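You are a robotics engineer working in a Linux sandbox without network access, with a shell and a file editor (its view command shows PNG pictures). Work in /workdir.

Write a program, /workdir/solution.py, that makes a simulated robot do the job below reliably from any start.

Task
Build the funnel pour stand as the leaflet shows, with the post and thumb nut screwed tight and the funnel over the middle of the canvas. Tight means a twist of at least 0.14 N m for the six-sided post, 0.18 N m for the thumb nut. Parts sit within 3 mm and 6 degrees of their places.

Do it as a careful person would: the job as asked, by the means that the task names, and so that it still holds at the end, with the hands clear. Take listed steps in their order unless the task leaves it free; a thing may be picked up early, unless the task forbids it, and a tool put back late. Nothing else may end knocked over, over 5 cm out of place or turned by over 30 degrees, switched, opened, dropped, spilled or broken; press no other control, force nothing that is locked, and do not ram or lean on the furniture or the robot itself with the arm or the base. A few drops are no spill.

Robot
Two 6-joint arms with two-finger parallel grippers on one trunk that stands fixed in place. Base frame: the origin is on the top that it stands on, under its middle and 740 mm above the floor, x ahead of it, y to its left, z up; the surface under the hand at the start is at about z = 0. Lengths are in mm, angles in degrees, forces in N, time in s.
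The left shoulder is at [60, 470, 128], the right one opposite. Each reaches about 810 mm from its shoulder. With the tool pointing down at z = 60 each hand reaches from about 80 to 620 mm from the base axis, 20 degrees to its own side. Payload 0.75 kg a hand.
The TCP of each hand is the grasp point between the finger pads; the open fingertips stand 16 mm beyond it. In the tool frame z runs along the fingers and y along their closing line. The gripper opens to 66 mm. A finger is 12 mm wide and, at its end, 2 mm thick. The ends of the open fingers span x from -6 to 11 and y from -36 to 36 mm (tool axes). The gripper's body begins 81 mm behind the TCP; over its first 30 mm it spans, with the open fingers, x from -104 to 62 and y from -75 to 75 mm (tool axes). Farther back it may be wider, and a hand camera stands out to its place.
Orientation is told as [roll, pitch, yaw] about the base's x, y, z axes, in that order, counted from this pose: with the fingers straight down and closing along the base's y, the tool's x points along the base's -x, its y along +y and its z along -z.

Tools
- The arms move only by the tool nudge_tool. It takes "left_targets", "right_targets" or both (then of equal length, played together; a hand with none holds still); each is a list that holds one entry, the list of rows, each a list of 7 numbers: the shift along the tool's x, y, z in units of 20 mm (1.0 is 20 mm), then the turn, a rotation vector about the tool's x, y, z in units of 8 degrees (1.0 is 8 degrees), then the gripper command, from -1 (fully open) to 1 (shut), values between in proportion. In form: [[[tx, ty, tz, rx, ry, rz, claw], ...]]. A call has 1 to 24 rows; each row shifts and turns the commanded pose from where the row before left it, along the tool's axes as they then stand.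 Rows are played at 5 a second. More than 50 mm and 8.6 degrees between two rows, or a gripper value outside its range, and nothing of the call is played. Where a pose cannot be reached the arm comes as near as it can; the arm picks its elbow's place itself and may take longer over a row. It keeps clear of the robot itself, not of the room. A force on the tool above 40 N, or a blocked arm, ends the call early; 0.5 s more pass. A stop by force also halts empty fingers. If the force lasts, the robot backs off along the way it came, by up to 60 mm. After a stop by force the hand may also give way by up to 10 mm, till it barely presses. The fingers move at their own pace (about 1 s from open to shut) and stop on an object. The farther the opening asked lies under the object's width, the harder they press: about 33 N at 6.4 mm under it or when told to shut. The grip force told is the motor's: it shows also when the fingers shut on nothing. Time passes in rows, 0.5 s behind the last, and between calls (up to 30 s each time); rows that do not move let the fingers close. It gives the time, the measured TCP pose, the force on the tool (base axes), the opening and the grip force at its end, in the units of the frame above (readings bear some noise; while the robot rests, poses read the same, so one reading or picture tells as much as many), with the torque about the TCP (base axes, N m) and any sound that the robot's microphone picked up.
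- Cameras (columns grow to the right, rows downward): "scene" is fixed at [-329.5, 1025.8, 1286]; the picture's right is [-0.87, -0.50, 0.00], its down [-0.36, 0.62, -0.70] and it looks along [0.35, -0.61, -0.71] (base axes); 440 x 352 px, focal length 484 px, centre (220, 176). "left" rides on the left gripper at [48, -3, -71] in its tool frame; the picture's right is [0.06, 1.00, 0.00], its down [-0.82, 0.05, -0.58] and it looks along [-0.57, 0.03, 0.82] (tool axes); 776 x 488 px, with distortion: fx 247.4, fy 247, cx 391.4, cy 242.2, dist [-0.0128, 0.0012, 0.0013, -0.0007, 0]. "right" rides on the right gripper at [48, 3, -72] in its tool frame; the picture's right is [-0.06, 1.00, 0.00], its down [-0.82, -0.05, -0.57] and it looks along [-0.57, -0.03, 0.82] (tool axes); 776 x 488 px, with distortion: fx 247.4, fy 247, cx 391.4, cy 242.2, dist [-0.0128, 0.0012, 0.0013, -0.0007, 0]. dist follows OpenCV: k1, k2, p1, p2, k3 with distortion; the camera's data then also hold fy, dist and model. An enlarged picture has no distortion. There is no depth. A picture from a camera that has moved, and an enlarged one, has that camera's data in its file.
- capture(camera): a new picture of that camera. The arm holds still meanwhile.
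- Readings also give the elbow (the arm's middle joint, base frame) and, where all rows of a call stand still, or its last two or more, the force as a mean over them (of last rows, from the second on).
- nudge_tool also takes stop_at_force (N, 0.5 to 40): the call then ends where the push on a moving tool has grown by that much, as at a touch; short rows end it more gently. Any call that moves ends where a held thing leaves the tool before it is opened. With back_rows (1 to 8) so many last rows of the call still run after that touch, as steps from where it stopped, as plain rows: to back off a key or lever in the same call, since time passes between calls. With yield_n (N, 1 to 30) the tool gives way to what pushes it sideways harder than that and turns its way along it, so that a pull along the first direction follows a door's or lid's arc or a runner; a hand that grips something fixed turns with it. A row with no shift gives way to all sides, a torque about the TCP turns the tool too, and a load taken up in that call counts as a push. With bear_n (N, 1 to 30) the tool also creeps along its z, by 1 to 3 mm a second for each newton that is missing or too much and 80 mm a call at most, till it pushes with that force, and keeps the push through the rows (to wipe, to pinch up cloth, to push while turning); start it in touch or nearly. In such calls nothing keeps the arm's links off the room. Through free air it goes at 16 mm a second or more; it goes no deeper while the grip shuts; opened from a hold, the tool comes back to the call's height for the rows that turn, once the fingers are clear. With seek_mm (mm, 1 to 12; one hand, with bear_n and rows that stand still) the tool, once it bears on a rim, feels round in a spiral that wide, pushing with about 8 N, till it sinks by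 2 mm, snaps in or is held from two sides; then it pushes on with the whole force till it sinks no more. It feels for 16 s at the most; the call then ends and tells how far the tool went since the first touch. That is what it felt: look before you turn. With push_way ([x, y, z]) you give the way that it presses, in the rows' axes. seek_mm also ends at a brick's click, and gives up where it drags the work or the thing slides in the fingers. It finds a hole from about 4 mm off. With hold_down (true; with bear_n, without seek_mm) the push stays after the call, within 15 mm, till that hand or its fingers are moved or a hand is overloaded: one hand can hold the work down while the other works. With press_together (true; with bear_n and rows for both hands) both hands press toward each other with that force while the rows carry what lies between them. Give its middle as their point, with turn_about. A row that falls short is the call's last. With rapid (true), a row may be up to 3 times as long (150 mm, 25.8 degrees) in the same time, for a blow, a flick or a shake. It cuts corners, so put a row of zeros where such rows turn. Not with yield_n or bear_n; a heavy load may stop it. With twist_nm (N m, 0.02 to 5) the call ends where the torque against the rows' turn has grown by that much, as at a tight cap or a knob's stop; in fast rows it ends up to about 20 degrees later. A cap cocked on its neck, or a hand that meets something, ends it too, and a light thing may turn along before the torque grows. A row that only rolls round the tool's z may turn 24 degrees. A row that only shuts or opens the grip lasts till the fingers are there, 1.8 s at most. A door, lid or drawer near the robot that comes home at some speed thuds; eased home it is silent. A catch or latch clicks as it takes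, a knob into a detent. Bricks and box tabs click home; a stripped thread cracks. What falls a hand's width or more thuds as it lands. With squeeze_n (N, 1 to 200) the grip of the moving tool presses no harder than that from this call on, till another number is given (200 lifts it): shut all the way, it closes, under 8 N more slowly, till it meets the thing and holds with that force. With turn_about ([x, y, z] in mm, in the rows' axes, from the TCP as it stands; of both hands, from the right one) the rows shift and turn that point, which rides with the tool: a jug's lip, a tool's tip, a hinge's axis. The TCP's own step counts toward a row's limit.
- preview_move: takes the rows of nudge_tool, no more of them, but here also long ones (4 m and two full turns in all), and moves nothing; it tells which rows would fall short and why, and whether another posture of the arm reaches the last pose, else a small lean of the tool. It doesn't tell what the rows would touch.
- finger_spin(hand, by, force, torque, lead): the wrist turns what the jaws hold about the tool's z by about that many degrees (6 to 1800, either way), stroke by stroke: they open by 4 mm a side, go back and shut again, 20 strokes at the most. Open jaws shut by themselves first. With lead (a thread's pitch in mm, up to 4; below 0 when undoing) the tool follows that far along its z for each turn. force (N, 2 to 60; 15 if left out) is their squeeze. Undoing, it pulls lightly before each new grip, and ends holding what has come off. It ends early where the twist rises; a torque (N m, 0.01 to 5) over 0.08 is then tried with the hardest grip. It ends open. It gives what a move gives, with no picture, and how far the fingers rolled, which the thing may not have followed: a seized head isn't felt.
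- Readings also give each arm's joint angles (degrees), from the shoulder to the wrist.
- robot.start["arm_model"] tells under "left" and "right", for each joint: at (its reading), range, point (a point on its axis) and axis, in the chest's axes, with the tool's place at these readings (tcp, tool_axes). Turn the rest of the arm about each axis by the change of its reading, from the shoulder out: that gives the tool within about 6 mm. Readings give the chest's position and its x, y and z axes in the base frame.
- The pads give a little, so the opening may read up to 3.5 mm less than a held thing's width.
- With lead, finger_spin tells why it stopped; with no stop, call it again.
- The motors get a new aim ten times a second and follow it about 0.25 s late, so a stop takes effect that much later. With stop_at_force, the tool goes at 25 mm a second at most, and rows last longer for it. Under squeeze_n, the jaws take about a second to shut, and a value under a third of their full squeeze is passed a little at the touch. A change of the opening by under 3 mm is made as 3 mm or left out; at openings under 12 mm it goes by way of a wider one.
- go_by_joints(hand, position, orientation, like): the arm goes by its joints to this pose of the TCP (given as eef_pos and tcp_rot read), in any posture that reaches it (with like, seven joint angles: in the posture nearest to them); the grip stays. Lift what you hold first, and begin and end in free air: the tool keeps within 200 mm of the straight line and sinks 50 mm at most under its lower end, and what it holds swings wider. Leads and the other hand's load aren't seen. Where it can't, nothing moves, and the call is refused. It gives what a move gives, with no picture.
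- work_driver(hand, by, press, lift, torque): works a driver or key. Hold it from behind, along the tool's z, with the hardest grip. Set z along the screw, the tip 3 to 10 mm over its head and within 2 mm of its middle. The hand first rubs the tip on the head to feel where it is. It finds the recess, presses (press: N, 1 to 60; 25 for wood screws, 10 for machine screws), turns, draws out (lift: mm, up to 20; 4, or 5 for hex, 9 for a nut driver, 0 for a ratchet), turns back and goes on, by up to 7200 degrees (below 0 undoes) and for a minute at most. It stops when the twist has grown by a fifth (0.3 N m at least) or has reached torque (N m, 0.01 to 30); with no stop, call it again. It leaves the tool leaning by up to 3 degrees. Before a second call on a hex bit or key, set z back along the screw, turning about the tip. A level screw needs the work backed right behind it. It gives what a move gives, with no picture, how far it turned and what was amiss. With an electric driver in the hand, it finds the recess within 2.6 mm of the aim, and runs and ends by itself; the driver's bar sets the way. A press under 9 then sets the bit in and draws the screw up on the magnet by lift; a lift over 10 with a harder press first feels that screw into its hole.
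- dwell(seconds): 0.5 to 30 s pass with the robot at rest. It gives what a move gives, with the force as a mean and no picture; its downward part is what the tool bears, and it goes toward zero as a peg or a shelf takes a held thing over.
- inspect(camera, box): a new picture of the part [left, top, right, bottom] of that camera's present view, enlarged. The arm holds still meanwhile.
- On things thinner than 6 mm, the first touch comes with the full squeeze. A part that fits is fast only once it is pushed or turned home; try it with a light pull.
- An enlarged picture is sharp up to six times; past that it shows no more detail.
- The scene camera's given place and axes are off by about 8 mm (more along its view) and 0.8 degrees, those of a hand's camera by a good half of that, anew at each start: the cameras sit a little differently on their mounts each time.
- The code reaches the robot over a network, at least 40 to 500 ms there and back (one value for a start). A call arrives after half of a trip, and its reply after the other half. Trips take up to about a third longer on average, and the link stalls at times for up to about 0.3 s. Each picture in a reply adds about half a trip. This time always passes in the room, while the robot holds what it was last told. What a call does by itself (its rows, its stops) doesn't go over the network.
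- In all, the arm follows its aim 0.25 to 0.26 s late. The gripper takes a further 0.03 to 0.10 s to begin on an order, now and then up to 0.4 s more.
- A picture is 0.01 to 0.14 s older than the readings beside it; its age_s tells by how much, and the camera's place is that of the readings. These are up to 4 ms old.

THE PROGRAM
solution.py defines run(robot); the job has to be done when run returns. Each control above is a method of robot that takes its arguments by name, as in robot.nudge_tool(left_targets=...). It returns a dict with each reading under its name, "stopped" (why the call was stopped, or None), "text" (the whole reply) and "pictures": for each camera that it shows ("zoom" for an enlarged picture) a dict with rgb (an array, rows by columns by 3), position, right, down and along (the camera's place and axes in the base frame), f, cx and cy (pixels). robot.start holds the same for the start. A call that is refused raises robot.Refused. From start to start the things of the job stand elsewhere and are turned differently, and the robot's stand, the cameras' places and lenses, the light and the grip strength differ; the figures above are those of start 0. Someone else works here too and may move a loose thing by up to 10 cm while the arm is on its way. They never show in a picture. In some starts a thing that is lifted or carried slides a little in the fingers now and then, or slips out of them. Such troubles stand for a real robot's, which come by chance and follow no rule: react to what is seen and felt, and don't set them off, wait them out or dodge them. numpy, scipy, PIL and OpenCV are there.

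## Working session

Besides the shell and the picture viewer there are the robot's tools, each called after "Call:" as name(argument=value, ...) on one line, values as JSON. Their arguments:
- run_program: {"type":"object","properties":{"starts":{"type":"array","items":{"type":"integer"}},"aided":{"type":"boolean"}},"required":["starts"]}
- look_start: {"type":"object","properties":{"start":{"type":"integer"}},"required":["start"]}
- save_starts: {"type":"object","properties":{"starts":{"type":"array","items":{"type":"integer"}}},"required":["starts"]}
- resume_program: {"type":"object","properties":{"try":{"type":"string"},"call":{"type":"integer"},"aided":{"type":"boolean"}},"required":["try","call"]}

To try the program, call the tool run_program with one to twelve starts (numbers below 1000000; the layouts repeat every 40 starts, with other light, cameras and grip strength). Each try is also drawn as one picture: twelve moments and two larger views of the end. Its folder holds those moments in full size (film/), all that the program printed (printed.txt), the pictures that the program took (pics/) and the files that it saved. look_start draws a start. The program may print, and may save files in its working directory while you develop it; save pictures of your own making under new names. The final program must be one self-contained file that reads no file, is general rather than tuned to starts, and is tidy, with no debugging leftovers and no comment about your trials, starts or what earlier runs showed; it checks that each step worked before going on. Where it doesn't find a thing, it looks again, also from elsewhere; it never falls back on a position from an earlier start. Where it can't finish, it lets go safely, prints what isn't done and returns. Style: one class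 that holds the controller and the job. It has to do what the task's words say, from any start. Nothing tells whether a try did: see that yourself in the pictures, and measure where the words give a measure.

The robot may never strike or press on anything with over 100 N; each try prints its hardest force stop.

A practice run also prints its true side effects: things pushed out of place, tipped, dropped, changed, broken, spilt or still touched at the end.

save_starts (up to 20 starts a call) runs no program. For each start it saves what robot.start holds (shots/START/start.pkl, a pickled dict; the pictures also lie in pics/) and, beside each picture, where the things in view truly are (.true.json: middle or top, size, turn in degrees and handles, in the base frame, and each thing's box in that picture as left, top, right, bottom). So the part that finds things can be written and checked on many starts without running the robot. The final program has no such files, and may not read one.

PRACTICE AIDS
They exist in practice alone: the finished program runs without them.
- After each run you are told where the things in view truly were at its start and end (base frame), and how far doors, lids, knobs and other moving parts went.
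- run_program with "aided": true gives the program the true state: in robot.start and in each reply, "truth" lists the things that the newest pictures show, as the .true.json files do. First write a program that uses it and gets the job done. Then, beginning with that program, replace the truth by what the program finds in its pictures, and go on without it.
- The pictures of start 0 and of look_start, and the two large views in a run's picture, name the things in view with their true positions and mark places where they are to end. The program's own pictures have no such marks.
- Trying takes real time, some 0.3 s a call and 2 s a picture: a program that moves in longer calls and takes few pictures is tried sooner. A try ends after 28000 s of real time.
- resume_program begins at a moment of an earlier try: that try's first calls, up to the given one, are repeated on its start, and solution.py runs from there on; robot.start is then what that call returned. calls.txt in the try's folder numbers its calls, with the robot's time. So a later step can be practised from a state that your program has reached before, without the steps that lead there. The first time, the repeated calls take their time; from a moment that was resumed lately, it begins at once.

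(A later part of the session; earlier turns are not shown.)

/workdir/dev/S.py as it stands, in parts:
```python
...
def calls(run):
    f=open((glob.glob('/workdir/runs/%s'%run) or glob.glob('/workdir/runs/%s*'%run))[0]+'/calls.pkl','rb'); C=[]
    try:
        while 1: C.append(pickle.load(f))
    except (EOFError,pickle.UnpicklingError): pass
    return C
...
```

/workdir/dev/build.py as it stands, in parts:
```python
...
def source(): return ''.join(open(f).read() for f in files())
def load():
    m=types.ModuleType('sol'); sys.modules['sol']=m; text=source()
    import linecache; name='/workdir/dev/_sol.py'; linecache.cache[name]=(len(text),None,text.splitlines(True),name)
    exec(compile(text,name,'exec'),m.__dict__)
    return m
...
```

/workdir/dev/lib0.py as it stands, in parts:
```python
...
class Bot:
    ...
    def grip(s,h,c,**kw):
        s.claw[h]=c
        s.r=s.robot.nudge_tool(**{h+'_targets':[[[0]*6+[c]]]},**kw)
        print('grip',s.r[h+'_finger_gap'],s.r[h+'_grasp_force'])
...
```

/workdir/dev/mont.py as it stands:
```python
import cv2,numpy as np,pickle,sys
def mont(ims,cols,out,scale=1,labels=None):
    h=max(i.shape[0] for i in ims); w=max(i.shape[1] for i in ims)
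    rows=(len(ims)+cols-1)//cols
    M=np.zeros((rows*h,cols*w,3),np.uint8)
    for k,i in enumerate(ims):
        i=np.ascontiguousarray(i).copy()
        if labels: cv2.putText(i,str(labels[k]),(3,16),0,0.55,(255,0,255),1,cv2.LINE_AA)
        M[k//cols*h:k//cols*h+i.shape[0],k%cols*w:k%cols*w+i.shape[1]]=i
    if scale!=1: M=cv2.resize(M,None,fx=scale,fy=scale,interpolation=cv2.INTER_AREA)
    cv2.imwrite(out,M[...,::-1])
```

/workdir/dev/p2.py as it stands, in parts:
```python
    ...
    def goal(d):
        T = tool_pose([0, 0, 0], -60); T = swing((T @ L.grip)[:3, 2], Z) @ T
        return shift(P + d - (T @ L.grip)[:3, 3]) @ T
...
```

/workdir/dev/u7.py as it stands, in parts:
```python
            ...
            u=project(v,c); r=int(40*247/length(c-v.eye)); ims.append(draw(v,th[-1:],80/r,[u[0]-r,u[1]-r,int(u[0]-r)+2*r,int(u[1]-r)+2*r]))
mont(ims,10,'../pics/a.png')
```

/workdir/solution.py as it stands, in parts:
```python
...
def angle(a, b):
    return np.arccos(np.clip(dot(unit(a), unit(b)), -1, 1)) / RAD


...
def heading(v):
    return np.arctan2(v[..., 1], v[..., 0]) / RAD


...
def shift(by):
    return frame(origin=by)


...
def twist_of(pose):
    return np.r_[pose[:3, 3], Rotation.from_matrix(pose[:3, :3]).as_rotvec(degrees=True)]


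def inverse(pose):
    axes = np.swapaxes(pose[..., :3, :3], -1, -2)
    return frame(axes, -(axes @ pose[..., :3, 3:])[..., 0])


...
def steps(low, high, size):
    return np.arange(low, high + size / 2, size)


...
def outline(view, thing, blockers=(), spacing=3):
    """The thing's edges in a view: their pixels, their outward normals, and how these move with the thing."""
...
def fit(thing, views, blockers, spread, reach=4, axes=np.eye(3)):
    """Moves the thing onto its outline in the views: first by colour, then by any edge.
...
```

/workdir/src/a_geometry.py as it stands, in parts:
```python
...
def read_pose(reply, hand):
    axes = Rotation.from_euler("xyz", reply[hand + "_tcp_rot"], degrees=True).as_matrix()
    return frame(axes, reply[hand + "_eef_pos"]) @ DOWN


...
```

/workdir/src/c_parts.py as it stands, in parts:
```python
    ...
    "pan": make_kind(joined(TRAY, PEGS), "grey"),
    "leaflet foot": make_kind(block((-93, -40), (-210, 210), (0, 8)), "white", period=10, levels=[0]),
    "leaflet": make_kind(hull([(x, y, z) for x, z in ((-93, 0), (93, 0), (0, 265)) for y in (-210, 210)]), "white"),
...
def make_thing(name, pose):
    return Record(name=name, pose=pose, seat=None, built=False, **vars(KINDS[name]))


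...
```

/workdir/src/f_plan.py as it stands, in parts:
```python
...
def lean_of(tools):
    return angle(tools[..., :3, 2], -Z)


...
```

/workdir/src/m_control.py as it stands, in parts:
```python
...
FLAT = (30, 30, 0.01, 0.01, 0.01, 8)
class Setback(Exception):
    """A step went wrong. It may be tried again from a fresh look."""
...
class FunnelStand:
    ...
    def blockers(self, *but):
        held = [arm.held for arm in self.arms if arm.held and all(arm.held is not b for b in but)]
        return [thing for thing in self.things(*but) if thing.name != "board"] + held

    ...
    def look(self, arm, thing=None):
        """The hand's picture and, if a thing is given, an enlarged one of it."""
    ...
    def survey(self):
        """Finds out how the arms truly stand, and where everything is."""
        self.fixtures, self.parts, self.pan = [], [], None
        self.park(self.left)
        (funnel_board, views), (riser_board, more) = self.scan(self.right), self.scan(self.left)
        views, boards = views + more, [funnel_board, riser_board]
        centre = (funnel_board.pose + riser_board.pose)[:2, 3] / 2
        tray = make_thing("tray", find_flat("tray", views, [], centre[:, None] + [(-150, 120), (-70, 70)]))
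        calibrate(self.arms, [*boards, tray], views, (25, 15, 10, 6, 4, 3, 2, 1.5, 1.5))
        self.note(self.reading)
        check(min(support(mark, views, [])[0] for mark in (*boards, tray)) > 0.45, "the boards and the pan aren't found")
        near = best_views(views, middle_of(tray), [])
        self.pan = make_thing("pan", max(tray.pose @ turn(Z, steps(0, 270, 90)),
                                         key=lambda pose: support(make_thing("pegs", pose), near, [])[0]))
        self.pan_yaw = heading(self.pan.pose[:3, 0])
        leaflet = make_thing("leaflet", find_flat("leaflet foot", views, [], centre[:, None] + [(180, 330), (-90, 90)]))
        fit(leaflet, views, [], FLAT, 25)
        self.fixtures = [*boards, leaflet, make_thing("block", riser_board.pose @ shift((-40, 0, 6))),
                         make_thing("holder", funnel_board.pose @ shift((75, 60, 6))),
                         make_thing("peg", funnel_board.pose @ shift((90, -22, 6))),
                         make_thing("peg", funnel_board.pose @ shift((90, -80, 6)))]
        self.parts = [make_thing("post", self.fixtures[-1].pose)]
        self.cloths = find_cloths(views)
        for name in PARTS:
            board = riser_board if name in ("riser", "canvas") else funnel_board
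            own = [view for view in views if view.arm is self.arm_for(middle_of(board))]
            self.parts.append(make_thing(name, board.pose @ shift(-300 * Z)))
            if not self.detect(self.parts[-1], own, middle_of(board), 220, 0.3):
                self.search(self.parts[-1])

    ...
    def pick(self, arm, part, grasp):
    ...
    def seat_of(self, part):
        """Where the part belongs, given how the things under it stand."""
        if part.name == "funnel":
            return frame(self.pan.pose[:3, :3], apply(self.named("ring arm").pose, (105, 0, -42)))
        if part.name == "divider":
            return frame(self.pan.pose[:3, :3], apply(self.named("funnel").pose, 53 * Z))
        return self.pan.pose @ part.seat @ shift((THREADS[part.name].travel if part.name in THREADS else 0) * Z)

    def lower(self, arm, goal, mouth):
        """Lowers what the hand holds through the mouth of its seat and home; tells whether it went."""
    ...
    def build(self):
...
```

```bash
cd /workdir && python3 - <<'EOF'
p='/workdir/src/c_parts.py'; s=open(p).read()
s=''.join(l for l in s.splitlines(True) if 'leaflet foot' not in l); open(p,'w').write(s)
p='/workdir/src/m_control.py'; s=open(p).read()
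a=s.index('        leaflet = make_thing("leaflet"'); b=s.index('        self.fixtures = [*boards')
s=s[:a]+'''        leaflets = [make_thing("leaflet", shift([*centre + (270, y), 0])) for y in steps(-60, 60, 30)]
        for leaflet in leaflets:
            fit(leaflet, views, [], FLAT, 25)
        leaflet = max(leaflets, key=lambda leaflet: sum(support(leaflet, views, [])))
'''+s[b:]
open(p,'w').write(s)
EOF
cat > dev/tail.py <<'EOF'


# ================================================================ development harness
import pickle, time, sys, os, traceback, glob, resource
np.set_printoptions(precision=1, suppress=True, linewidth=200)
_out = open(os.environ.get('OUT', 'out.txt'), 'a')
_J = Record(job=None, depth=0)
def log(*a):
    print('#%-4d' % (_J.job.robot.n if _J.job else 0) + '  ' * _J.depth, *a, file=_out, flush=True)
def _strip(rep):
    rep = dict(rep); rep['pictures'] = {k: {**v, 'rgb': cv2.imencode('.png', v['rgb'])[1]} for k, v in (rep.get('pictures') or {}).items()}; return rep
def _unstrip(rep):
    rep = dict(rep); rep['pictures'] = {k: {**v, 'rgb': cv2.imdecode(v['rgb'], 1)} for k, v in rep['pictures'].items()}; return rep
def read_calls(run):
    f = open(glob.glob('/workdir/runs/%s/calls.pkl' % run)[0], 'rb')
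    try:
        while 1: yield pickle.load(f)
    except (EOFError, pickle.UnpicklingError): pass
class Halt(BaseException): pass
class Recorder:
    """Records the calls; replays those of an earlier try up to a call, then goes on live."""
    def __init__(s, robot, replay=None, upto=0):
        s.r = robot; s.n = 0; s.upto = upto; s.Refused = getattr(robot, 'Refused', RuntimeError)
        s.old = replay and read_calls(replay); s.start = _unstrip(next(s.old)[2]) if replay else robot.start
        s.f = open('calls.pkl' if robot else os.devnull, 'wb'); pickle.dump(('start', {}, _strip(s.start)), s.f)
    def __getattr__(s, name):
        def call(**kw):
            s.n += 1
            if s.n <= s.upto:
                old = next(s.old, None)
                if old is None or old[0] != name: log('REPLAY DIVERGED', name, old and old[0]); raise Halt()
                if isinstance(old[2], str): raise s.Refused(old[2])
                rep = _unstrip(old[2])
            elif s.r is None: raise Halt()
            else:
                try: rep = getattr(s.r, name)(**kw)
                except s.r.Refused as e:
                    log('REFUSED', name, e); pickle.dump((name, kw, str(e)), s.f); raise
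            pickle.dump((name, kw, _strip(rep)), s.f); s.f.flush()
            if rep.get('stopped'): log('STOP', rep['stopped'][:70])
            if 'sound' in rep.get('text', '').lower(): log('SOUND', [l for l in rep['text'].splitlines() if 'sound' in l.lower()])
            return rep
        return call
def _pose(T): return '%s t%.0f h%.0f' % (T[:3, 3], angle(T[:3, 2], Z), heading(T[:3, 0]))
def _tool(T): return '%s lean %.0f>%.0f' % (T[:3, 3], lean_of(T), heading(T[:3, 2]))
def _show(x):
    if isinstance(x, Record): return getattr(x, 'hand', None) or getattr(x, 'name', '')
    return '%.1f' % x if isinstance(x, (int, float)) else ''
def _force(arm): return 'F%s gap %.1f' % (np.array(_J.job.reading[arm.hand + '_contact_force']), arm.gap)
def _wrap(name, after=None, enter=True):
    owner = FunnelStand if hasattr(FunnelStand, name) else None
    fn = getattr(owner, name) if owner else globals()[name]
    def call(*a, **k):
        b = a[1:] if owner else a; t = time.process_time()
        if enter: log(name, *filter(None, map(_show, b)))
        _J.depth += enter
        try: r = fn(*a, **k)
        finally: _J.depth -= enter
        if after:
            m = after(r, *b, **k); t = time.process_time() - t
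            if m: log('=' if enter else name, m, '(%.0fs)' % t if t > 3 and not enter else '')
        return r
    setattr(owner, name, call) if owner else globals().__setitem__(name, call)
_support = support
def support(*a):
    _J.last = _support(*a); return _J.last
_wrap('survey', lambda r: ' | '.join('%s %s' % (t.name, _pose(t.pose)) for t in [_J.job.pan] + _J.job.fixtures[:3]) + ' errors %s' % [a.errors[:6] for a in _J.job.arms])
for _n in ('place_pan', 'install', 'install_canvas', 'move_canvas', 'tighten', 'search', 'recover', 'set_down', 'insert'): _wrap(_n)
_wrap('find', lambda r, name, *a: '%s %s' % (name, '%s %.2f/%.2f' % (_pose(r.pose), *r.score) if r else None), False)
_wrap('track_pan', lambda r, v: '%s %s %.2f' % (r, _pose(_J.job.pan.pose), _J.last[0]), False)
_wrap('confirm', lambda r, arm, p: '%s %.2f' % (_pose(p.pose), _J.last[0]), False)
_wrap('measure_grip', lambda r, arm, v: 'in tool %s axis %s %.2f' % (arm.grip[:3, 3], 100 * arm.grip[:3, 2], _support(arm.held, v, _J.job.blockers(arm.held))[0]), False)
_wrap('take_hold', lambda r, arm, p, *a: '%s in tool %s %s' % (p.name, arm.grip[:3, 3], _force(arm)), False)
_wrap('plan_move', lambda r, arms, sc, t, seat: r and '%s %.1f pick %s place %s %s' % (r.arm.hand, r.cost, _tool(t.pose @ r.grasp), _tool(r.place), '' if r.seat is seat else 'REST') or 'NONE', False)
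_wrap('plan_canvas', lambda r, *a: r and '%.1f pick %s tilt %d place %s tilt %d' % (r.cost, _tool(r.pick[0] @ r.grasp), r.pick[1], _tool(r.place[0] @ r.grasp), r.place[1]) or 'NONE', False)
_wrap('plan_pan_place', lambda r, *a: _pose(r), False)
_wrap('shove', lambda r, plan, pinch: '%s from %s to %s' % (plan.arm.hand, _tool(plan.tool), (plan.move @ plan.tool)[:3, 3]))
_wrap('lower', lambda r, arm, goal, mouth: '%s miss %s %s' % (r, arm.tool[:3, 3] - goal[:3, 3], _force(arm)), False)
_wrap('on_seat', lambda r, p: '%s %s' % (r, twist_of(inverse(_J.job.seat_of(p)) @ p.pose)[:3]), False)
_wrap('ring_offset', lambda r: '%.2f' % r, False)
_wrap('roll', lambda r, arm, d, **k: r and 'q5 %.0f T%s %s' % (arm.q[5], 100 * np.array(_J.job.reading[arm.hand + '_wrist_torque']), _force(arm)), False)
_wrap('gone', lambda r, t, *a: r and t.name, False)
_wrap('route', lambda r, arm, sc, goal: r is None and 'NONE %s -> %s' % (_tool(arm.tool), _tool(goal)), False)
_init = Setback.__init__
Setback.__init__ = lambda s, m: (log('SETBACK', m), _init(s, m))[1]
REPLAY = None, 0
def run(robot):
    rec = Recorder(robot, *REPLAY); _J.job = FunnelStand(rec)
    try: _J.job.build()
    except Exception: log(traceback.format_exc()); raise
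    log('END t=%.0f cpu=%.0f mem=%d' % (_J.job.reading['t'], time.process_time(), resource.getrusage(resource.RUSAGE_SELF).ru_maxrss / 1024))
EOF
cat > dev/mk.py <<'EOF'
import sys,build
extra='REPLAY = %r, %s\n'%tuple(sys.argv[1:3]) if len(sys.argv)>2 else ''
open('/workdir/solution.py','w').write("import os\nos.environ['OMP_NUM_THREADS']=os.environ['OPENBLAS_NUM_THREADS']='1'\n"+build.source()+open('/workdir/dev/tail.py').read()+extra+''.join(open('/workdir/dev/'+f).read() for f in sys.argv[3:]))
EOF
cat > dev/R.py <<'EOF'
"""from R import *; J=replay('027_start3',200) -> job state at that call; sol.* holds the program"""
import os,sys,types,linecache,build
os.environ.setdefault('OUT','/tmp/replay.txt'); open(os.environ['OUT'],'w')
text=build.source()+open('/workdir/dev/tail.py').read(); sol=types.ModuleType('sol'); sys.modules['sol']=sol
linecache.cache['/workdir/dev/_sol.py']=(len(text),None,text.splitlines(True),'/workdir/dev/_sol.py'); exec(compile(text,'/workdir/dev/_sol.py','exec'),sol.__dict__)
globals().update({k:v for k,v in sol.__dict__.items() if not k.startswith('__')})
from mont import mont
def replay(run,upto):
    sol._J.depth=0; J=sol._J.job=FunnelStand(Recorder(None,run,upto)); J.seen=[]; look=J.look
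    def keep(*a):
        v=look(*a); J.seen+=v; return v
    J.look=keep
    try: J.build()
    except Halt: pass
    return J
def draw(v,things,blockers=(),gamma=1,W=500):
    s=min(W/v.rgb.shape[1],W/v.rgb.shape[0]); im=cv2.resize((255*(v.rgb/255.)**gamma).astype(np.uint8),None,fx=s,fy=s,interpolation=cv2.INTER_AREA)
    for t in things:
        for u in (outline(v,t,blockers,5/s).pixels+.5)*s-.5: cv2.circle(im,tuple(np.round(u*16).astype(int).tolist()),12,(0,255,0),-1,cv2.LINE_AA,4)
    return im
EOF
cd dev && python3 mk.py && python3 -c "import ast;ast.parse(open('../solution.py').read())"
```

```text
(no output)
```

Call:
run_program(starts=[3,36])

```text
start 3: the program ran to its end; ended at 2309 s after 1196 calls; force stops 0; side effects: none; picture: runs/027_start3/film.png
truly, at the start (base frame, mm): drip pan middle [335.0, 10.0, 11.0], turned -94.0 degrees; canvas riser middle [269.0, 182.0, 21.0], turned -5.0 degrees; canvas riser middle [412.0, 331.0, 21.0], turned 8.0 degrees; canvas riser middle [372.0, 223.0, 21.0], turned 61.0 degrees; canvas riser middle [402.0, 168.0, 21.0], turned 78.0 degrees; small canvas middle [302.0, 276.0, 49.0], turned -92.0 degrees; spacer sleeve middle [352.0, -173.0, 31.0], turned 50.0 degrees; ring arm middle [305.0, -343.0, 16.0], turned -83.0 degrees; pouring funnel middle [446.0, -153.0, 23.0], turned -58.0 degrees; funnel divider middle [348.0, -258.0, 28.0], turned -75.0 degrees; six-sided post middle [405.0, -335.0, 82.0], turned 90.0 degrees; thumb nut middle [154.0, -287.0, 8.0], turned 111.0 degrees; riser board middle [342.0, 275.0, 21.0], turned -92.0 degrees; funnel board middle [315.0, -255.0, 31.0], turned -90.0 degrees; funnel stand leaflet middle [592.0, 25.0, 133.0], turned -91.0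 degrees; red painting t-shirt middle [256.0, -529.0, 35.0], its own corners (two of the hem, then the upper outer ends) [[197.0, -553.0, 1.0], [247.0, -506.0, 1.0], [362.0, -539.0, 1.0], [281.0, -568.0, 1.0]], the middle of its top edge [272.0, -550.0, 77.0], 17% lying open
truly, at the end (base frame, mm): drip pan middle [257.0, 1.0, 11.0], turned -89.0 degrees; canvas riser middle [197.0, -59.0, 23.0], turned 162.0 degrees; canvas riser middle [196.0, 60.0, 23.0], turned -134.0 degrees; canvas riser middle [269.0, -59.0, 23.0], turned 88.0 degrees; small canvas middle [231.0, 1.0, 46.0], turned 91.0 degrees; spacer sleeve middle [351.0, -173.0, 31.0], turned 50.0 degrees; ring arm middle [303.0, -344.0, 16.0], turned -83.0 degrees; pouring funnel middle [445.0, -153.0, 23.0], turned -58.0 degrees; funnel divider middle [347.0, -258.0, 28.0], turned -75.0 degrees; six-sided post middle [337.0, 2.0, 88.0], turned 34.0 degrees; thumb nut middle [154.0, -287.0, 8.0], turned 111.0 degrees; riser board middle [342.0, 275.0, 21.0], turned -92.0 degrees; red painting t-shirt middle [256.0, -529.0, 35.0], its own corners (two of the hem, then the upper outer ends) [[197.0, -553.0, 1.0], [247.0, -506.0, 1.0], [362.0, -539.0, 1.0], [281.0, -568.0, 1.0]], the middle of its top edge [272.0, -550.0, 77.0], 17% lying open; funnel board middle [314.0, -255.0, 31.0], turned -90.0 degrees; yellow towel middle [285.0, 536.0, 22.0], its own corners [[229.0, 581.0, 1.0], [191.0, 496.0, 28.0], [217.0, 469.0, 1.0], [424.0, 474.0, 3.0]], 28% lying open
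Setback: the riser won't go on
Setback: the pan has moved
Setback: the post isn't to be found
Setback: the post isn't to be found
Setback: the post isn't to be found
Setback: the post isn't to be found
Setback: the post isn't to be found
Setback: the post isn't to be found
Not done: the post, the sleeve, the ring arm, the thumb nut, the funnel, the divider

start 36: the program ran to its end; ended at 2376 s after 1260 calls; force stops 0; side effects: none; picture: runs/027_start36/film.png
truly, at the start (base frame, mm): drip pan middle [289.0, 12.0, 11.0], turned 92.0 degrees; canvas riser middle [388.0, 366.0, 21.0], turned -179.0 degrees; canvas riser middle [412.0, 245.0, 21.0], turned -101.0 degrees; canvas riser middle [282.0, 193.0, 21.0], turned 136.0 degrees; canvas riser middle [367.0, 178.0, 21.0], turned -111.0 degrees; small canvas middle [282.0, 285.0, 49.0], turned -93.0 degrees; spacer sleeve middle [261.0, -217.0, 31.0], turned 58.0 degrees; ring arm middle [285.0, -324.0, 16.0], turned -89.0 degrees; pouring funnel middle [432.0, -164.0, 22.0], turned 147.0 degrees; funnel divider middle [331.0, -209.0, 28.0], turned -37.0 degrees; six-sided post middle [406.0, -356.0, 82.0], turned 91.0 degrees; thumb nut middle [213.0, -212.0, 14.0], turned -97.0 degrees; funnel board middle [315.0, -278.0, 31.0], turned -89.0 degrees; riser board middle [322.0, 283.0, 21.0], turned -93.0 degrees; funnel stand leaflet middle [592.0, 7.0, 133.0], turned -92.0 degrees; red painting t-shirt middle [256.0, -529.0, 35.0], its own corners (two of the hem, then the upper outer ends) [[197.0, -553.0, 1.0], [247.0, -506.0, 1.0], [362.0, -539.0, 1.0], [281.0, -568.0, 1.0]], the middle of its top edge [272.0, -550.0, 77.0], 17% lying open
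truly, at the end (base frame, mm): drip pan middle [267.0, 16.0, 11.0], turned 102.0 degrees; canvas riser middle [244.0, 71.0, 23.0], turned -104.0 degrees; canvas riser middle [269.0, -46.0, 23.0], turned 150.0 degrees; canvas riser middle [314.0, 87.0, 23.0], turned 102.0 degrees; canvas riser middle [340.0, -30.0, 23.0], turned 20.0 degrees; small canvas middle [291.0, 21.0, 46.0], turned 102.0 degrees; spacer sleeve middle [259.0, -217.0, 31.0], turned 57.0 degrees; ring arm middle [283.0, -324.0, 16.0], turned -89.0 degrees; pouring funnel middle [433.0, -166.0, 23.0], turned 147.0 degrees; funnel divider middle [329.0, -209.0, 28.0], turned -37.0 degrees; six-sided post middle [189.0, -1.0, 88.0], turned -75.0 degrees; thumb nut middle [211.0, -211.0, 14.0], turned -97.0 degrees; riser board middle [322.0, 283.0, 21.0], turned -93.0 degrees; red painting t-shirt middle [256.0, -529.0, 35.0], its own corners (two of the hem, then the upper outer ends) [[197.0, -553.0, 1.0], [247.0, -506.0, 1.0], [362.0, -539.0, 1.0], [281.0, -568.0, 1.0]], the middle of its top edge [272.0, -550.0, 77.0], 17% lying open; funnel board middle [313.0, -278.0, 31.0], turned -89.0 degrees; yellow towel middle [285.0, 536.0, 22.0], its own corners [[229.0, 581.0, 1.0], [191.0, 496.0, 28.0], [217.0, 469.0, 1.0], [424.0, 474.0, 3.0]], 28% lying open
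truly, parts that move: light switch rocker turns from -7 (shut) to 7 (open) degrees: 7 at the start, 7 to 7 on the way, 7 at the end
Setback: the pan has moved
Setback: the post isn't to be found
Setback: the post isn't to be found
Setback: the post isn't to be found
Setback: the post isn't to be found
Setback: the post isn't to be found
Setback: the post isn't to be found
Not done: the post, the sleeve, the ring arm, the thumb nut, the funnel, the divider
```

```bash
cd /workdir && cut -c1-190 runs/027_start3/out.txt | head -150; tail -1 runs/027_start3/out.txt
```

```text
#0    survey
#57     find canvas [299.6 278.1  41.6] t0 h89 0.82/0.74 
#57     find funnel [ 417.3 -172.2   11.5] t72 h29 0.64/0.71 (4s)
#57     find ring arm [ 366.2 -336.     6.1] t1 h-173 0.62/0.73 
#57     find divider [ 348.8 -257.5    6.8] t1 h-164 0.70/0.61 (3s)
#57     find nut [ 154.2 -287.1    0.1] t1 h3 0.63/0.68 
#57     find sleeve [ 352.5 -172.3    7.4] t7 h0 0.35/0.40 
#57     find riser [400.3 170.6   6.7] t0 h-5 0.64/0.81 
#57     find riser [410.4 333.7   6.4] t1 h-94 0.65/0.77 
#57     find riser [267.3 183.7   6.6] t0 h1 0.64/0.65 
#57     find riser [371.  224.6   6.8] t2 h119 0.59/0.63 
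#57   = pan [334.7  10.6   0. ] t0 h-94 | board [ 315.8 -254.7    0. ] t0 h0 | board [340. 277.   0.] t0 h-1 | leaflet [591.5  26.7   0. ] t0 h-1 errors [array([ 0.4,  0.5, -0.1, -0. ,  1.3,
#57   place_pan
#57     plan_pan_place [194.7 -13.4   0. ] t0 h-94 
#57     shove 200.0
#72     = right from [224.5 -12.3  26. ] lean 0>86 to [145.6 -25.8  26. ] 
#77     track_pan False [255.9  -2.9   0. ] t0 h-94 0.23 
#77     track_pan True [300.8  -7.4   0. ] t0 h-94 0.58 
#77     plan_pan_place [195.8 -15.4   0. ] t0 h-94 
#77     shove 200.0
#92     = left from [410.5   9.4  26.8] lean 15>-94 to [330.7   3.3  26.8] 
#97     track_pan False [221.  -13.5   0. ] t0 h-94 0.28 
#97     track_pan True [277.4   4.3  -0. ] t0 h-87 0.54 
#97     plan_pan_place [202.4 -11.7  -0. ] t0 h-97 
#97     shove 200.0
#110    = left from [385.7  10.8  26. ] lean 0>-147 to [310.2 -24.1  26. ] 
#115    track_pan False [202.4 -11.7  -0. ] t0 h-97 0.28 
#115    track_pan True [258.9   2.6  -0. ] t0 h-89 0.53 
#115    plan_pan_place [198.9 -13.4  -0. ] t0 h-94 
#115    shove 200.0
#126    = left from [367.1  24.5  26. ] lean 0>179 to [308.6  -1.   26. ] 
#131    track_pan False [198.9 -13.4  -0. ] t0 h-94 0.12 
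#131    track_pan True [254.3   4.5  -0. ] t0 h-87 0.51 
#131    plan_pan_place [199.3 -19.5  -0. ] t0 h-92 
#131    shove 200.0
#141    = left from [361.4  39.2  26. ] lean 0>-166 to [309.    5.7  26. ] 
#146    track_pan False [199.3 -19.5  -0. ] t0 h-92 0.16 
#146    track_pan True [254.    4.2  -0. ] t0 h-87 0.52 
#146    plan_pan_place [199.  -19.8  -0. ] t0 h-92 
#146    shove 200.0
#157    = left from [361.  39.  26.] lean 0>-163 to [308.7   5.6  26. ] 
#162    track_pan False [199.  -19.8  -0. ] t0 h-92 0.12 
#162    track_pan True [254.2   4.6  -0. ] t0 h-87 0.52 
#162    plan_pan_place [199.2 -19.4  -0. ] t0 h-92 
#162    shove 200.0
#174    = left from [361.3  39.4  26. ] lean 0>-155 to [308.9   5.9  26. ] 
#179    track_pan False [199.2 -19.4  -0. ] t0 h-92 0.12 
#179    track_pan True [253.7   4.5  -0. ] t0 h-87 0.52 
#179    plan_pan_place [198.7 -19.5  -0. ] t0 h-92 
#179    shove 200.0
#191    = left from [360.7  39.5  26. ] lean 0>-166 to [308.4   6.   26. ] 
#196    track_pan False [198.7 -19.5  -0. ] t0 h-92 0.12 
#196    track_pan True [253.8   4.6  -0. ] t0 h-87 0.52 
#196  install riser
#206    find riser [409.4 333.2   6.1] t1 h-15 0.68/0.92 
#206    on_seat False [-261.   159.6   -1.9] 
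#206    plan_move left 0.0 pick [409.3 333.2  30.1] lean 0>-118 place [262.  65.  32.] lean 0>-157  
#211    confirm [409.1 333.5   6.1] t0 h-177 0.93 
#215    take_hold riser in tool [-0.   0.1 22.5] F[ 4.4 -1.   3.2] gap 23.5 
#216    insert left riser
#221      track_pan True [254.    5.1  -0. ] t0 h-87 0.46 
#221      measure_grip in tool [-0.2 -0.  22.7] axis [   0.2   -0.2 -100. ] 0.80 
#228      lower True miss [-0.7 -0.6  0.6] F[ 0.8 -3.6 12.2] gap 23.5 
#240    find riser [261.4  64.6   9.3] t1 h-113 0.68/0.12 
#240    on_seat True [ 0.8 -1.   1.3] 
#240  install riser
#249    find riser [399.7 170.9   6.2] t1 h86 0.82/0.88 
#249    on_seat False [-218.7  142.3   -1.8] 
#249    plan_move left 0.0 pick [399.6 170.8  30.2] lean 0>-83 place [267.8 -54.4  32. ] lean 0>167  
#254    confirm [399.5 170.4   6.3] t0 h-159 0.91 
#258    take_hold riser in tool [-0.5  0.  23.2] F[-3.5  3.1  4.8] gap 22.8 
#259    insert left riser
#264      track_pan True [254.1   4.5  -0. ] t0 h-87 0.56 
#264      measure_grip in tool [-0.7  0.  23.6] axis [  -0.7   -0.5 -100. ] 0.78 
#273      lower True miss [-1.3 -0.6  1.1] F[-1.3  1.8  9.5] gap 22.8 
#285    find riser [268.  -55.7   8.4] t1 h-145 0.78/0.03 
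#285    on_seat True [ 0.7 -0.2  0.5] 
#285  install riser
#295    find riser [369.6 225.6   6.4] t2 h-5 0.78/0.91 
#295    on_seat False [-154.6  187.4   -1.6] 
#295    plan_move left 0.5 pick [371.4 225.2  30.1] lean 15>-179 place [189.6  63.1  31.8] lean 15>-72  
#301    confirm [369.7 225.4   6.3] t0 h-91 0.90 
#307    take_hold riser in tool [ 4.4 -1.5 25.2] F[-5.3  4.3  0.4] gap 23.1 
#308    insert left riser
#315      track_pan True [255.1   4.5  -0. ] t0 h-87 0.50 
#315      measure_grip in tool [ 1.1 -0.7 27.8] axis [-25.5   2.1 -96.7] 0.50 
#325      lower False miss [ 2.2 -6.4  8.8] F[-3.2 10.8 20.6] gap 23.0 
#330      track_pan True [255.6   4.4   0. ] t0 h-87 0.49 
#330      measure_grip in tool [ 2.4 -0.4 26.4] axis [-36.1   1.8 -93.2] 0.60 
#336      lower False miss [ 0.6 -3.5 10.6] F[ 0.5  1.2 12.9] gap 23.0 
#341      track_pan True [255.6   4.2   0. ] t0 h-87 0.46 
#341      measure_grip in tool [ 2.4 -0.2 26.4] axis [-35.8   1.1 -93.4] 0.59 
#348      lower False miss [ 0.6 -2.7 10.8] F[-0.8 -0.2 15.4] gap 23.0 
#353      track_pan True [255.3   4.1   0. ] t0 h-87 0.47 
#353      measure_grip in tool [ 3.  -0.2 21.6] axis [-27.6   0.6 -96.1] 0.60 
#359      lower False miss [-1.2 -1.1  3.1] F[-3.8  7.5 24.2] gap 23.0 
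#364      track_pan True [255.4   4.8   0. ] t0 h-87 0.50 
#364      measure_grip in tool [ 5.  -0.4 23.2] axis [-36.8   0.4 -93. ] 0.59 
#370      lower False miss [ 1.9 -3.9 12.3] F[ 0.2  2.4 17.3] gap 23.0 
#375      track_pan True [255.1   4.    0. ] t0 h-87 0.45 
#375      measure_grip in tool [ 1.6 -0.6 26.1] axis [-28.6   1.8 -95.8] 0.56 
#381      lower False miss [ 1.4 -3.1 10.3] F[ 2.  -2.  15.2] gap 23.0 
#382      SETBACK the riser won't go on
#382  recover
#383    set_down left
#387      measure_grip in tool [ 4.5 -0.2 23.2] axis [-28.7   0.1 -95.8] 0.72 
#391  install riser
#400    find riser [157.  192.    0.6] t1 h-12 0.70/0.83 
#400    on_seat False [-132.2  -28.7   -7.4] 
#400    plan_move left 0.0 pick [156.6 191.9  24.6] lean 0>-96 place [191.4  61.2  32. ] lean 0>40  
#404    confirm [156.6 192.    0.7] t0 h-171 0.89 
#410    take_hold riser in tool [ 0.9 -0.7 24.1] F[-2.4  5.7  2.6] gap 23.1 
#411    insert left riser
#415      track_pan True [252.3   4.6   0. ] t0 h-87 0.48 
#415      measure_grip in tool [ 1.  -0.1 24.9] axis [ -4.7   0.1 -99.9] 0.75 
#421      lower True miss [ 0.4 -0.5 -0.1] F[ 0.   0.4 11.8] gap 23.1 
#433    find riser [189.2  60.9   9.2] t1 h-144 0.71/-0.05 
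#433    on_seat True [0.8 0.3 1.2] 
#433  install riser
#441    find riser [266.9 183.3   6.6] t1 h175 0.75/0.86 
#441    on_seat False [-237.7   83.6   -1.4] 
#441    plan_move left 0.5 pick [266.6 181.3  30.4] lean 15>85 place [193.6 -56.4  31.8] lean 15>-72  
#445    confirm [266.4 183.5   6.7] t0 h-138 0.90 
#449    take_hold riser in tool [ 4.8 -0.4 22.2] F[-2.   3.6  5.3] gap 23.6 
#450    insert left riser
#456      track_pan False [252.3   4.6   0. ] t0 h-87 0.40 
#456      SETBACK the pan has moved
#456  recover
#457    set_down left
#461      measure_grip in tool [ 1.2  0.  25.7] axis [-24.   -0.  -97.1] 0.60 
#465  install riser
#474    find riser [158.6 197.7   0.3] t0 h-45 0.78/0.75 
#474    on_seat False [-257.1  -23.9   -7.7] 
#474    plan_move left 0.0 pick [158.5 197.6  24.3] lean 0>-117 place [194.1 -58.1  32. ] lean 0>40  
#478    confirm [158.7 197.2   0.5] t0 h-163 0.87 
#483    take_hold riser in tool [-1.7  0.9 24. ] F[-1.1  4.8  3.3] gap 23.3 
#484    insert left riser
#490      track_pan True [252.8   4.8   0. ] t0 h-87 0.54 
#490      measure_grip in tool [-1.7 -0.1 24.6] axis [ -3.5  -0.5 -99.9] 0.72 
#498      lower True miss [ 1.1 -2.6  2.9] F[-2.8 17.9  6.4] gap 23.5 
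#510    find riser [195.3 -57.9   8.5] t1 h-116 0.76/0.07 
#510    on_seat True [0.2 0.5 0.5] 
#510  install_canvas
#520    find canvas [299.6 278.   41.5] t0 h89 0.73/0.81 
#520    move_canvas canvas
#520      plan_canvas 4.6 pick [300.1 214.8  49.5] lean 90>79 tilt 30 place [223.   66.7  46. ] lean 90>-97 tilt 25 (3s)
#524      confirm [298.7 278.6  41.1] t0 h89 0.85 
#528      take_hold canvas in tool [ 13.3 -14.2  57.4] F[-0.2 -0.5 -4.1] gap 16.0 
#537      measure_grip in tool [13.7 -8.5 58.6] axis [  0.2 100.    0.7] 0.83 
#553    find canvas [226.8 -10.2  39.9] t0 h-87 0.74/0.26 
#1196 END t=2309 cpu=535 mem=1854
```

```bash
cd /workdir && cut -c1-170 runs/027_start3/out.txt | sed -n '150,185p'; echo; cut -c1-170 runs/027_start36/out.txt | sed -n '13,105p' | grep -v 'confirm\|take_hold\|insert\|install\|on_seat False'; cd dev; cat > c.py <<'EOF'
import sys,numpy as np
from R import *
run,lo,hi,h=sys.argv[1],int(sys.argv[2]),int(sys.argv[3]),sys.argv[4]
for n,(name,kw,r) in enumerate(read_calls(run)):
    if lo<=n<=hi and h+'_eef_pos' in r:
        rows=np.array(kw.get(h+'_targets',[[[0]*7]])[0])
        print(n,name[:5],len(rows),'d',(read_pose(r,h)[:3,:3]@rows[:,:3].sum(0)*20),'pos',np.array(r[h+'_eef_pos']),'F',np.array(r[h+'_contact_force']),'T',100*np.array(r[h+'_wrist_torque']),'gap',r[h+'_finger_gap'],r['stopped'] or '')
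EOF
python3 c.py 027_start3 61 72 right; python3 c.py 027_start3 150 157 left
```

```text
#553    find canvas [226.8 -10.2  39.9] t0 h-87 0.74/0.26 
#553    shove 0.0
#563    = right from [232.3 -98.3  60. ] lean 0>28 to [231.5 -78.4  60. ] 
#572    find canvas [226.4   3.7  40. ] t0 h-87 0.67/0.23 
#572  install post
#582    find post [ 406.7 -334.6    6.7] t0 h1 0.69/0.15 
#582    on_seat False [345.8  58.6  -6.6] 
#582    plan_move right 0.0 pick [ 406.6 -334.6   81.7] lean 0>150 place [332.7   8.3  88.3] lean 0>28  
#587    confirm [ 405.7 -335.5    6.8] t0 h1 0.59 
#592    take_hold post in tool [ 0.1  0.2 73.4] F[6.6 2.9 6.5] gap 20.2 
#593    insert right post
#598      track_pan True [252.6   4.3   0. ] t0 h-87 0.50 
#598      measure_grip in tool [ 0.3  0.6 74.3] axis [  -1.     0.4 -100. ] 0.78 
#604      lower True miss [ 0.2 -0.8 -0.3] F[-4.5 -7.4  0.1] gap 20.2 
#618    find post [336.8   5.   12.9] t1 h88 0.40/0.06 (5s)
#618    find post [366.2 -99.9   6.1] t87 h103 0.40/0.43 (10s)
#618    search post
#627      find post [498.  170.7  16.6] t93 h139 0.37/0.28 (7s)
#636      find post [504.3  88.4  15.2] t88 h13 0.35/0.25 (5s)
#647      find post [504.1 -30.8  13.2] t88 h-14 0.27/0.28 (5s)
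#657      find post [146.   97.9  10.1] t84 h-24 0.25/0.23 (7s)
#668      find post [148.5 -98.7   9.8] t86 h33 0.28/0.20 (8s)
#679      find post [394.9 350.7  61.3] t88 h-167 0.13/0.15 (4s)
#689      find post [ 415.7 -367.    14.5] t87 h165 0.18/0.20 (4s)
#699      find post [214.4 318.5  12.6] t88 h-79 0.20/0.19 (4s)
#709      find post [ 196.3 -228.5   24.6] t100 h102 0.23/0.10 (5s)
#709      SETBACK the post isn't to be found
#709  recover
#711  install post
#720    find post [336.8   5.2  13.3] t1 h87 0.41/0.08 (7s)
#720    find post [366.9 -98.8   7.5] t87 h103 0.44/0.43 (9s)
#729    find post [ 260.1 -101.5   60.8] t87 h66 0.42/0.10 (4s)
#729    find post [ 176.5 -102.7   18.6] t88 h74 0.24/0.18 (7s)
#729    search post
#738      find post [494.1   9.   17.5] t89 h-15 0.42/0.12 (8s)
#747      find post [ 160.6 -106.6   17.1] t89 h10 0.28/0.08 (8s)

#67     find riser [283.1 193.1   6.7] t0 h-132 0.69/0.73 
#67   = pan [289.3  11.1   0. ] t0 h92 | board [ 315.  -280.1    0. ] t0 h1 | board [322.8 282.8   0. ] t0 h-4 | leaflet [593.    5.5   0. ] t0 h-2 errors [array([ 0.6,  
#67   place_pan
#67     plan_pan_place [264.3  15.1   0. ] t0 h102 
#67     shove 200.0
#79     = right from [178.3  77.   26. ] lean 0>92 to [143.6  60.8  26. ] 
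#84     track_pan True [281.8   2.1   0. ] t0 h98 0.67 
#84     plan_pan_place [266.8  14.1   0. ] t0 h103 
#84     shove 200.0
#99     = left from [207.4 101.3  26. ] lean 0>-142 to [184.1 106.5  26. ] 
#104    track_pan True [267.7  15.1   0. ] t0 h102 0.65 
#104    plan_pan_place [267.7  15.1   0. ] t0 h102 
#112    find riser [412.2 246.2   6. ] t0 h-96 0.84/0.89 
#112    plan_move left 0.0 pick [412.2 246.3  30. ] lean 0>-34 place [269.6 -45.9  32. ] lean 0>-151  
#126      track_pan True [269.5  11.6   0. ] t0 h100 0.48 
#126      measure_grip in tool [ 0.2 -0.3 25.2] axis [ -5.1  -0.3 -99.9] 0.83 
#132      lower False miss [ 0.9 -3.3 10.2] F[ 3.6 -8.8 10.2] gap 22.8 
#137      track_pan True [269.2  11.8   0. ] t0 h100 0.47 
#137      measure_grip in tool [ 2.7  0.1 24.1] axis [-20.2  -2.3 -97.9] 0.78 
#143      lower False miss [ 1.6 -2.6 11.7] F[-0.7  2.6  8.4] gap 22.8 
#148      track_pan True [268.1  12.7   0. ] t0 h101 0.61 
#148      measure_grip in tool [ 3.3  0.1 23.6] axis [-21.2  -3.  -97.7] 0.76 
#156      lower False miss [ 0.5 -0.1 10.7] F[ 1.3 -3.7 14.6] gap 22.8 
#161      track_pan True [267.6  12.5   0. ] t0 h102 0.62 
#161      measure_grip in tool [ 4.3  0.1 23.1] axis [-27.9  -2.8 -96. ] 0.76 
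#168      lower False miss [ 1.7 -2.5 12.4] F[-0.1  2.7 10.5] gap 22.8 
#173      track_pan True [267.3  12.7   0. ] t0 h102 0.60 
#173      measure_grip in tool [ 4.7  0.1 22.9] axis [-31.1  -2.8 -95. ] 0.76 
#180      lower True miss [0.4 0.8 1.8] F[-1.5  5.4 10.4] gap 22.8 
#193    find riser [270.2 -45.8   8.5] t1 h55 0.78/0.13 
#193    plan_move left 0.0 pick [269.9 -45.6  32.4] lean 0>8 place [268.5 -48.3  32. ] lean 0>-70  
#210      track_pan True [267.5  13.1   0. ] t0 h101 0.57 
#210      measure_grip in tool [ 0.  -0.3 22.4] axis [  -1.    -0.4 -100. ] 0.82 
#218      lower False miss [ 0.8 -1.1 11.4] F[-6.6 17.7  5.8] gap 23.4 
#223      track_pan True [267.6  13.2   0. ] t0 h101 0.56 
#223      measure_grip in tool [ 0.6 -0.1 22.5] axis [ -8.3  -1.6 -99.6] 0.82 
#228      lower False miss [ 1.6 -2.2 11.7] F[ 3.9 -9.7 13.4] gap 23.4 
#233      track_pan True [267.7  12.7   0. ] t0 h101 0.58 
#233      measure_grip in tool [ 1.  -0.2 23.7] axis [ -9.7  -1.2 -99.5] 0.83 
#240      lower False miss [-0.3  0.8 10.5] F[-2.7  3.   7.1] gap 23.4 
#245      track_pan True [267.6  12.8   0. ] t0 h101 0.57 
#245      measure_grip in tool [ 1.3 -0.2 23.5] axis [-11.1  -0.7 -99.4] 0.82 
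#253      lower False miss [ 1.1 -2.8 11.3] F[ 3.5 -9.8 12.1] gap 23.4 
#258      track_pan True [267.8  12.5   0. ] t0 h101 0.58 
#258      measure_grip in tool [ 2.3 -0.1 22.9] axis [-17.1  -1.8 -98.5] 0.78 
#266      lower True miss [0.4 0.7 1.1] F[-1.4  3.3  8.9] gap 23.4 
#278    find riser [270.  -46.9   8.7] t1 h65 0.79/0.12 
#278    on_seat True [ 1.5 -1.4  0.7] 
#288    find riser [388.8 366.5   5.9] t1 h-14 0.70/0.94 
#288    plan_move left 0.0 pick [388.8 366.3  29.9] lean 0>-139 place [245.2  69.1  32. ] lean 0>-30  
#305      track_pan True [266.4  14.2   0. ] t0 h102 0.51 
#305      measure_grip in tool [ 0.8 -0.4 24.1] axis [ -3.7   0.  -99.9] 0.78 
#311      lower True miss [ 1.5 -0.4  0. ] F[ 0.2 -0.3 11.6] gap 23.4 
#323    find riser [244.4  71.    9. ] t0 h-17 0.82/-0.08 
#323    on_seat True [ 0.1 -1.3  1. ] 
#331    find riser [366.9 177.7   6. ] t0 h3 0.84/0.86 
#331    plan_move left 0.1 pick [367.7 177.4  30. ] lean 8>165 place [338.  -31.2  32. ] lean 8>-63  
#346      track_pan True [266.6  14.    0. ] t0 h102 0.72 
#346      measure_grip in tool [ 2.2 -0.1 21. ] axis [-15.1   7.  -98.6] 0.83 
#351      lower False miss [ 1.5  0.5 10.1] F[ 1.5 -4.6 12.5] gap 25.5 
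#356      track_pan True [266.7  13.9   0. ] t0 h102 0.72 
#356      measure_grip in tool [ 2.2 -0.1 20.8] axis [-13.8   6.6 -98.8] 0.83 
#361      lower True miss [1.1 0.7 0.9] F[ 0.4 -0.5 11. ] gap 25.5 
#373    find riser [340.8 -32.3   8.6] t2 h-5 0.68/0.03 
#373    on_seat True [-0.  -1.7  0.6] 
#383    find riser [283.  192.8   6.6] t1 h-146 0.80/0.83 
#383    plan_move left 1.1 pick [282.8 190.   30. ] lean 23>89 place [312.8  87.5  31.5] lean 23>-63  
#398      track_pan False [266.7  13.9   0. ] t0 h102 0.39 
#398      SETBACK the pan has moved
61 nudge 3 d [  1.3  -1.5 -25.5] pos [225.4 -11.8  49.1] F [1.2 3.2 4.6] T [-29.  14.   5.] gap 24.5 
62 nudge 2 d [-0.3 -0.8 -1.9] pos [226.3 -13.   46.4] F [0.3 1.6 3.8] T [-31.   1.   3.] gap 24.5 
63 nudge 2 d [-2.   2.3  3.4] pos [225.8 -14.6  45.2] F [ -4.5 -15.1  -0.8] T [33. -4. -5.] gap 24.5 
64 nudge 2 d [ 0.3  4.9 15.1] pos [224.3 -11.3  48.6] F [ 3.   5.5 -4.7] T [-31.   7.   4.] gap 24.5 
65 nudge 5 d [  0.1  -6.6 -36.9] pos [223.8 -10.3  28.5] F [1.2 3.4 5.1] T [-28.   0.   3.] gap 24.5 
66 nudge 2 d [ 1.5 -3.2 -1.3] pos [223.8 -10.9  26.7] F [0.1 3.2 5.2] T [-9. -8.  8.] gap 24.3 
67 nudge 2 d [ 2.2  1.  13.5] pos [225.9 -11.9  26.7] F [ 5.5 15.3 -3.9] T [37. -5.  2.] gap 24.5 
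68 nudge 2 d [0. 0. 0.] pos [225.5 -13.1  26.8] F [ 2.9 11.5 -0.7] T [-32.  18.   3.] gap 3.9 
69 nudge 11 d [-82.5  -9.3  -3.2] pos [197.1 -33.2  28. ] F [20.4 19.4 -3.4] T [-17.  11.  55.] gap 4.4 
70 nudge 3 d [50.9 -8.7  1.5] pos [191.4 -32.8  27.9] F [-1.3  1.8 -2.2] T [26.  3. 19.] gap 3.9 
71 nudge 2 d [0. 0. 0.] pos [196.5 -35.1  28. ] F [ 2.   8.5 -3.4] T [-29.   1.   6.] gap 24.0 
72 nudge 7 d [-2.7  1.8 47.6] pos [195.5 -37.9  70.8] F [ 0.1  0.7 -7.6] T [31. -7.  1.] gap 24.0 
150 nudge 2 d [0.4 1.7 6.3] pos [359.2  33.5  44. ] F [  9.1 -12.9  -0.4] T [14. 22.  3.] gap 24.0 
151 nudge 2 d [ 1.9 -3.4  8.7] pos [360.7  33.   46.2] F [  9.1 -13.9  -2.6] T [25.  2. -1.] gap 24.0 
152 nudge 5 d [ -4.2   2.3 -37.9] pos [360.7  32.4  25.5] F [ 1.2 -3.3  5.6] T [25.  5. -4.] gap 24.0 
153 nudge 2 d [0. 0. 0.] pos [358.9  31.3  25.5] F [-1.7  1.4  4.3] T [-22.  -4.   6.] gap 3.9 
154 nudge 10 d [-50.1 -35.6   1.7] pos [358.5  30.2  25.7] F [ 2.6 19.4 -0.4] T [-46.  16.  -7.] gap 3.9 
155 nudge 3 d [49.4 33.7  0.9] pos [358.4  30.8  25.4] F [-9.8 13.  -1. ] T [-26.  -7.  -4.] gap 3.9 
156 nudge 2 d [0. 0. 0.] pos [361.6  32.5  25.8] F [-0.9  1.2  2.2] T [-4.  4. -4.] gap 23.8 
157 nudge 7 d [ 1.  -3.5 59.5] pos [358.6  31.4  66.4] F [-0.1 -1.  -7.1] T [-18. -16.   1.] gap 24.0 
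```

```bash
cd /workdir/dev && export OMP_NUM_THREADS=1 && python3 c.py 027_start3 599 610 right; cat > v1.py <<'EOF'
from R import *
J=replay('027_start36',127); v=J.seen[-2]; z=J.seen[-1]
a=draw(v,[J.pan],J.blockers(J.pan),W=1500); b=draw(z,[J.pan,J.left.held],J.blockers(J.pan),W=700)
p=J.seen[-10]; print(p.rgb.shape,z.rgb.shape)
cv2.imwrite('../pics/a.png',a[...,::-1])
EOF
time python3 v1.py
```

```text
599 nudge 2 d [ 0.9 -0.3  9.8] pos [334.1   7.2 109.9] F [14.1 25.1  0.5] T [-26.  17.   4.] gap 20.2 
600 nudge 2 d [-0.6 -1.4 -1.4] pos [333.5   5.7 107.2] F [15.6 26.8  0.7] T [-32.  10.  -5.] gap 20.2 
601 nudge 2 d [ -0.6  -0.7 -18.2] pos [333.1   5.2 103.7] F [-10.  -17.3  -5.9] T [20. -5.  1.] gap 20.2 
602 nudge 2 d [-0.7  1.9 13.8] pos [335.    5.8 101.5] F [10.8 17.4 -1.5] T [-16.  22.  -3.] gap 20.2 
603 nudge 5 d [-1.5  0.2 -9.3] pos [333.9   5.6  94.5] F [12.7 22.8 -0.5] T [-21.  25.  -2.] gap 20.2 
604 nudge 4 d [ -0.6  -1.  -23.1] pos [333.7   5.2  88.2] F [-4.5 -7.4  0.1] T [17. -7.  2.] gap 20.2 
605 nudge 24 d [0. 0. 0.] pos [337.7   7.6  88.6] F [ 2.9  5.4 -0.3] T [ 36. -36. -12.] gap 22.3 
606 nudge 24 d [0. 0. 0.] pos [337.5   3.3  87.7] F [ -9.7 -20.1  -2.4] T [166.   6.  -1.] gap 22.4 
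607 nudge 2 d [ 0.4 -0.1  5.4] pos [337.5   3.3  87.7] F [-12.6 -24.5  -8.9] T [200. -22.  -2.] gap 22.4 
608 nudge 2 d [0. 0. 0.] pos [338.    3.1  87.6] F [8.2 9.6 4.7] T [30.  8. -2.] gap 32.5 
609 nudge 7 d [ 0.6 -1.5 45. ] pos [332.4   3.7 137. ] F [-11.2 -20.7  -6.2] T [ 26. -15.   1.] gap 32.5 
610 nudge 17 d [ 122.9 -286.9  126. ] pos [ 196.9 -350.6  262.9] F [4.  5.9 4.6] T [ 14. -27.  -3.] gap 32.5 
(488, 776, 3) (487, 776, 3)
real	0m34.362s
user	0m30.989s
sys	0m3.387s
```

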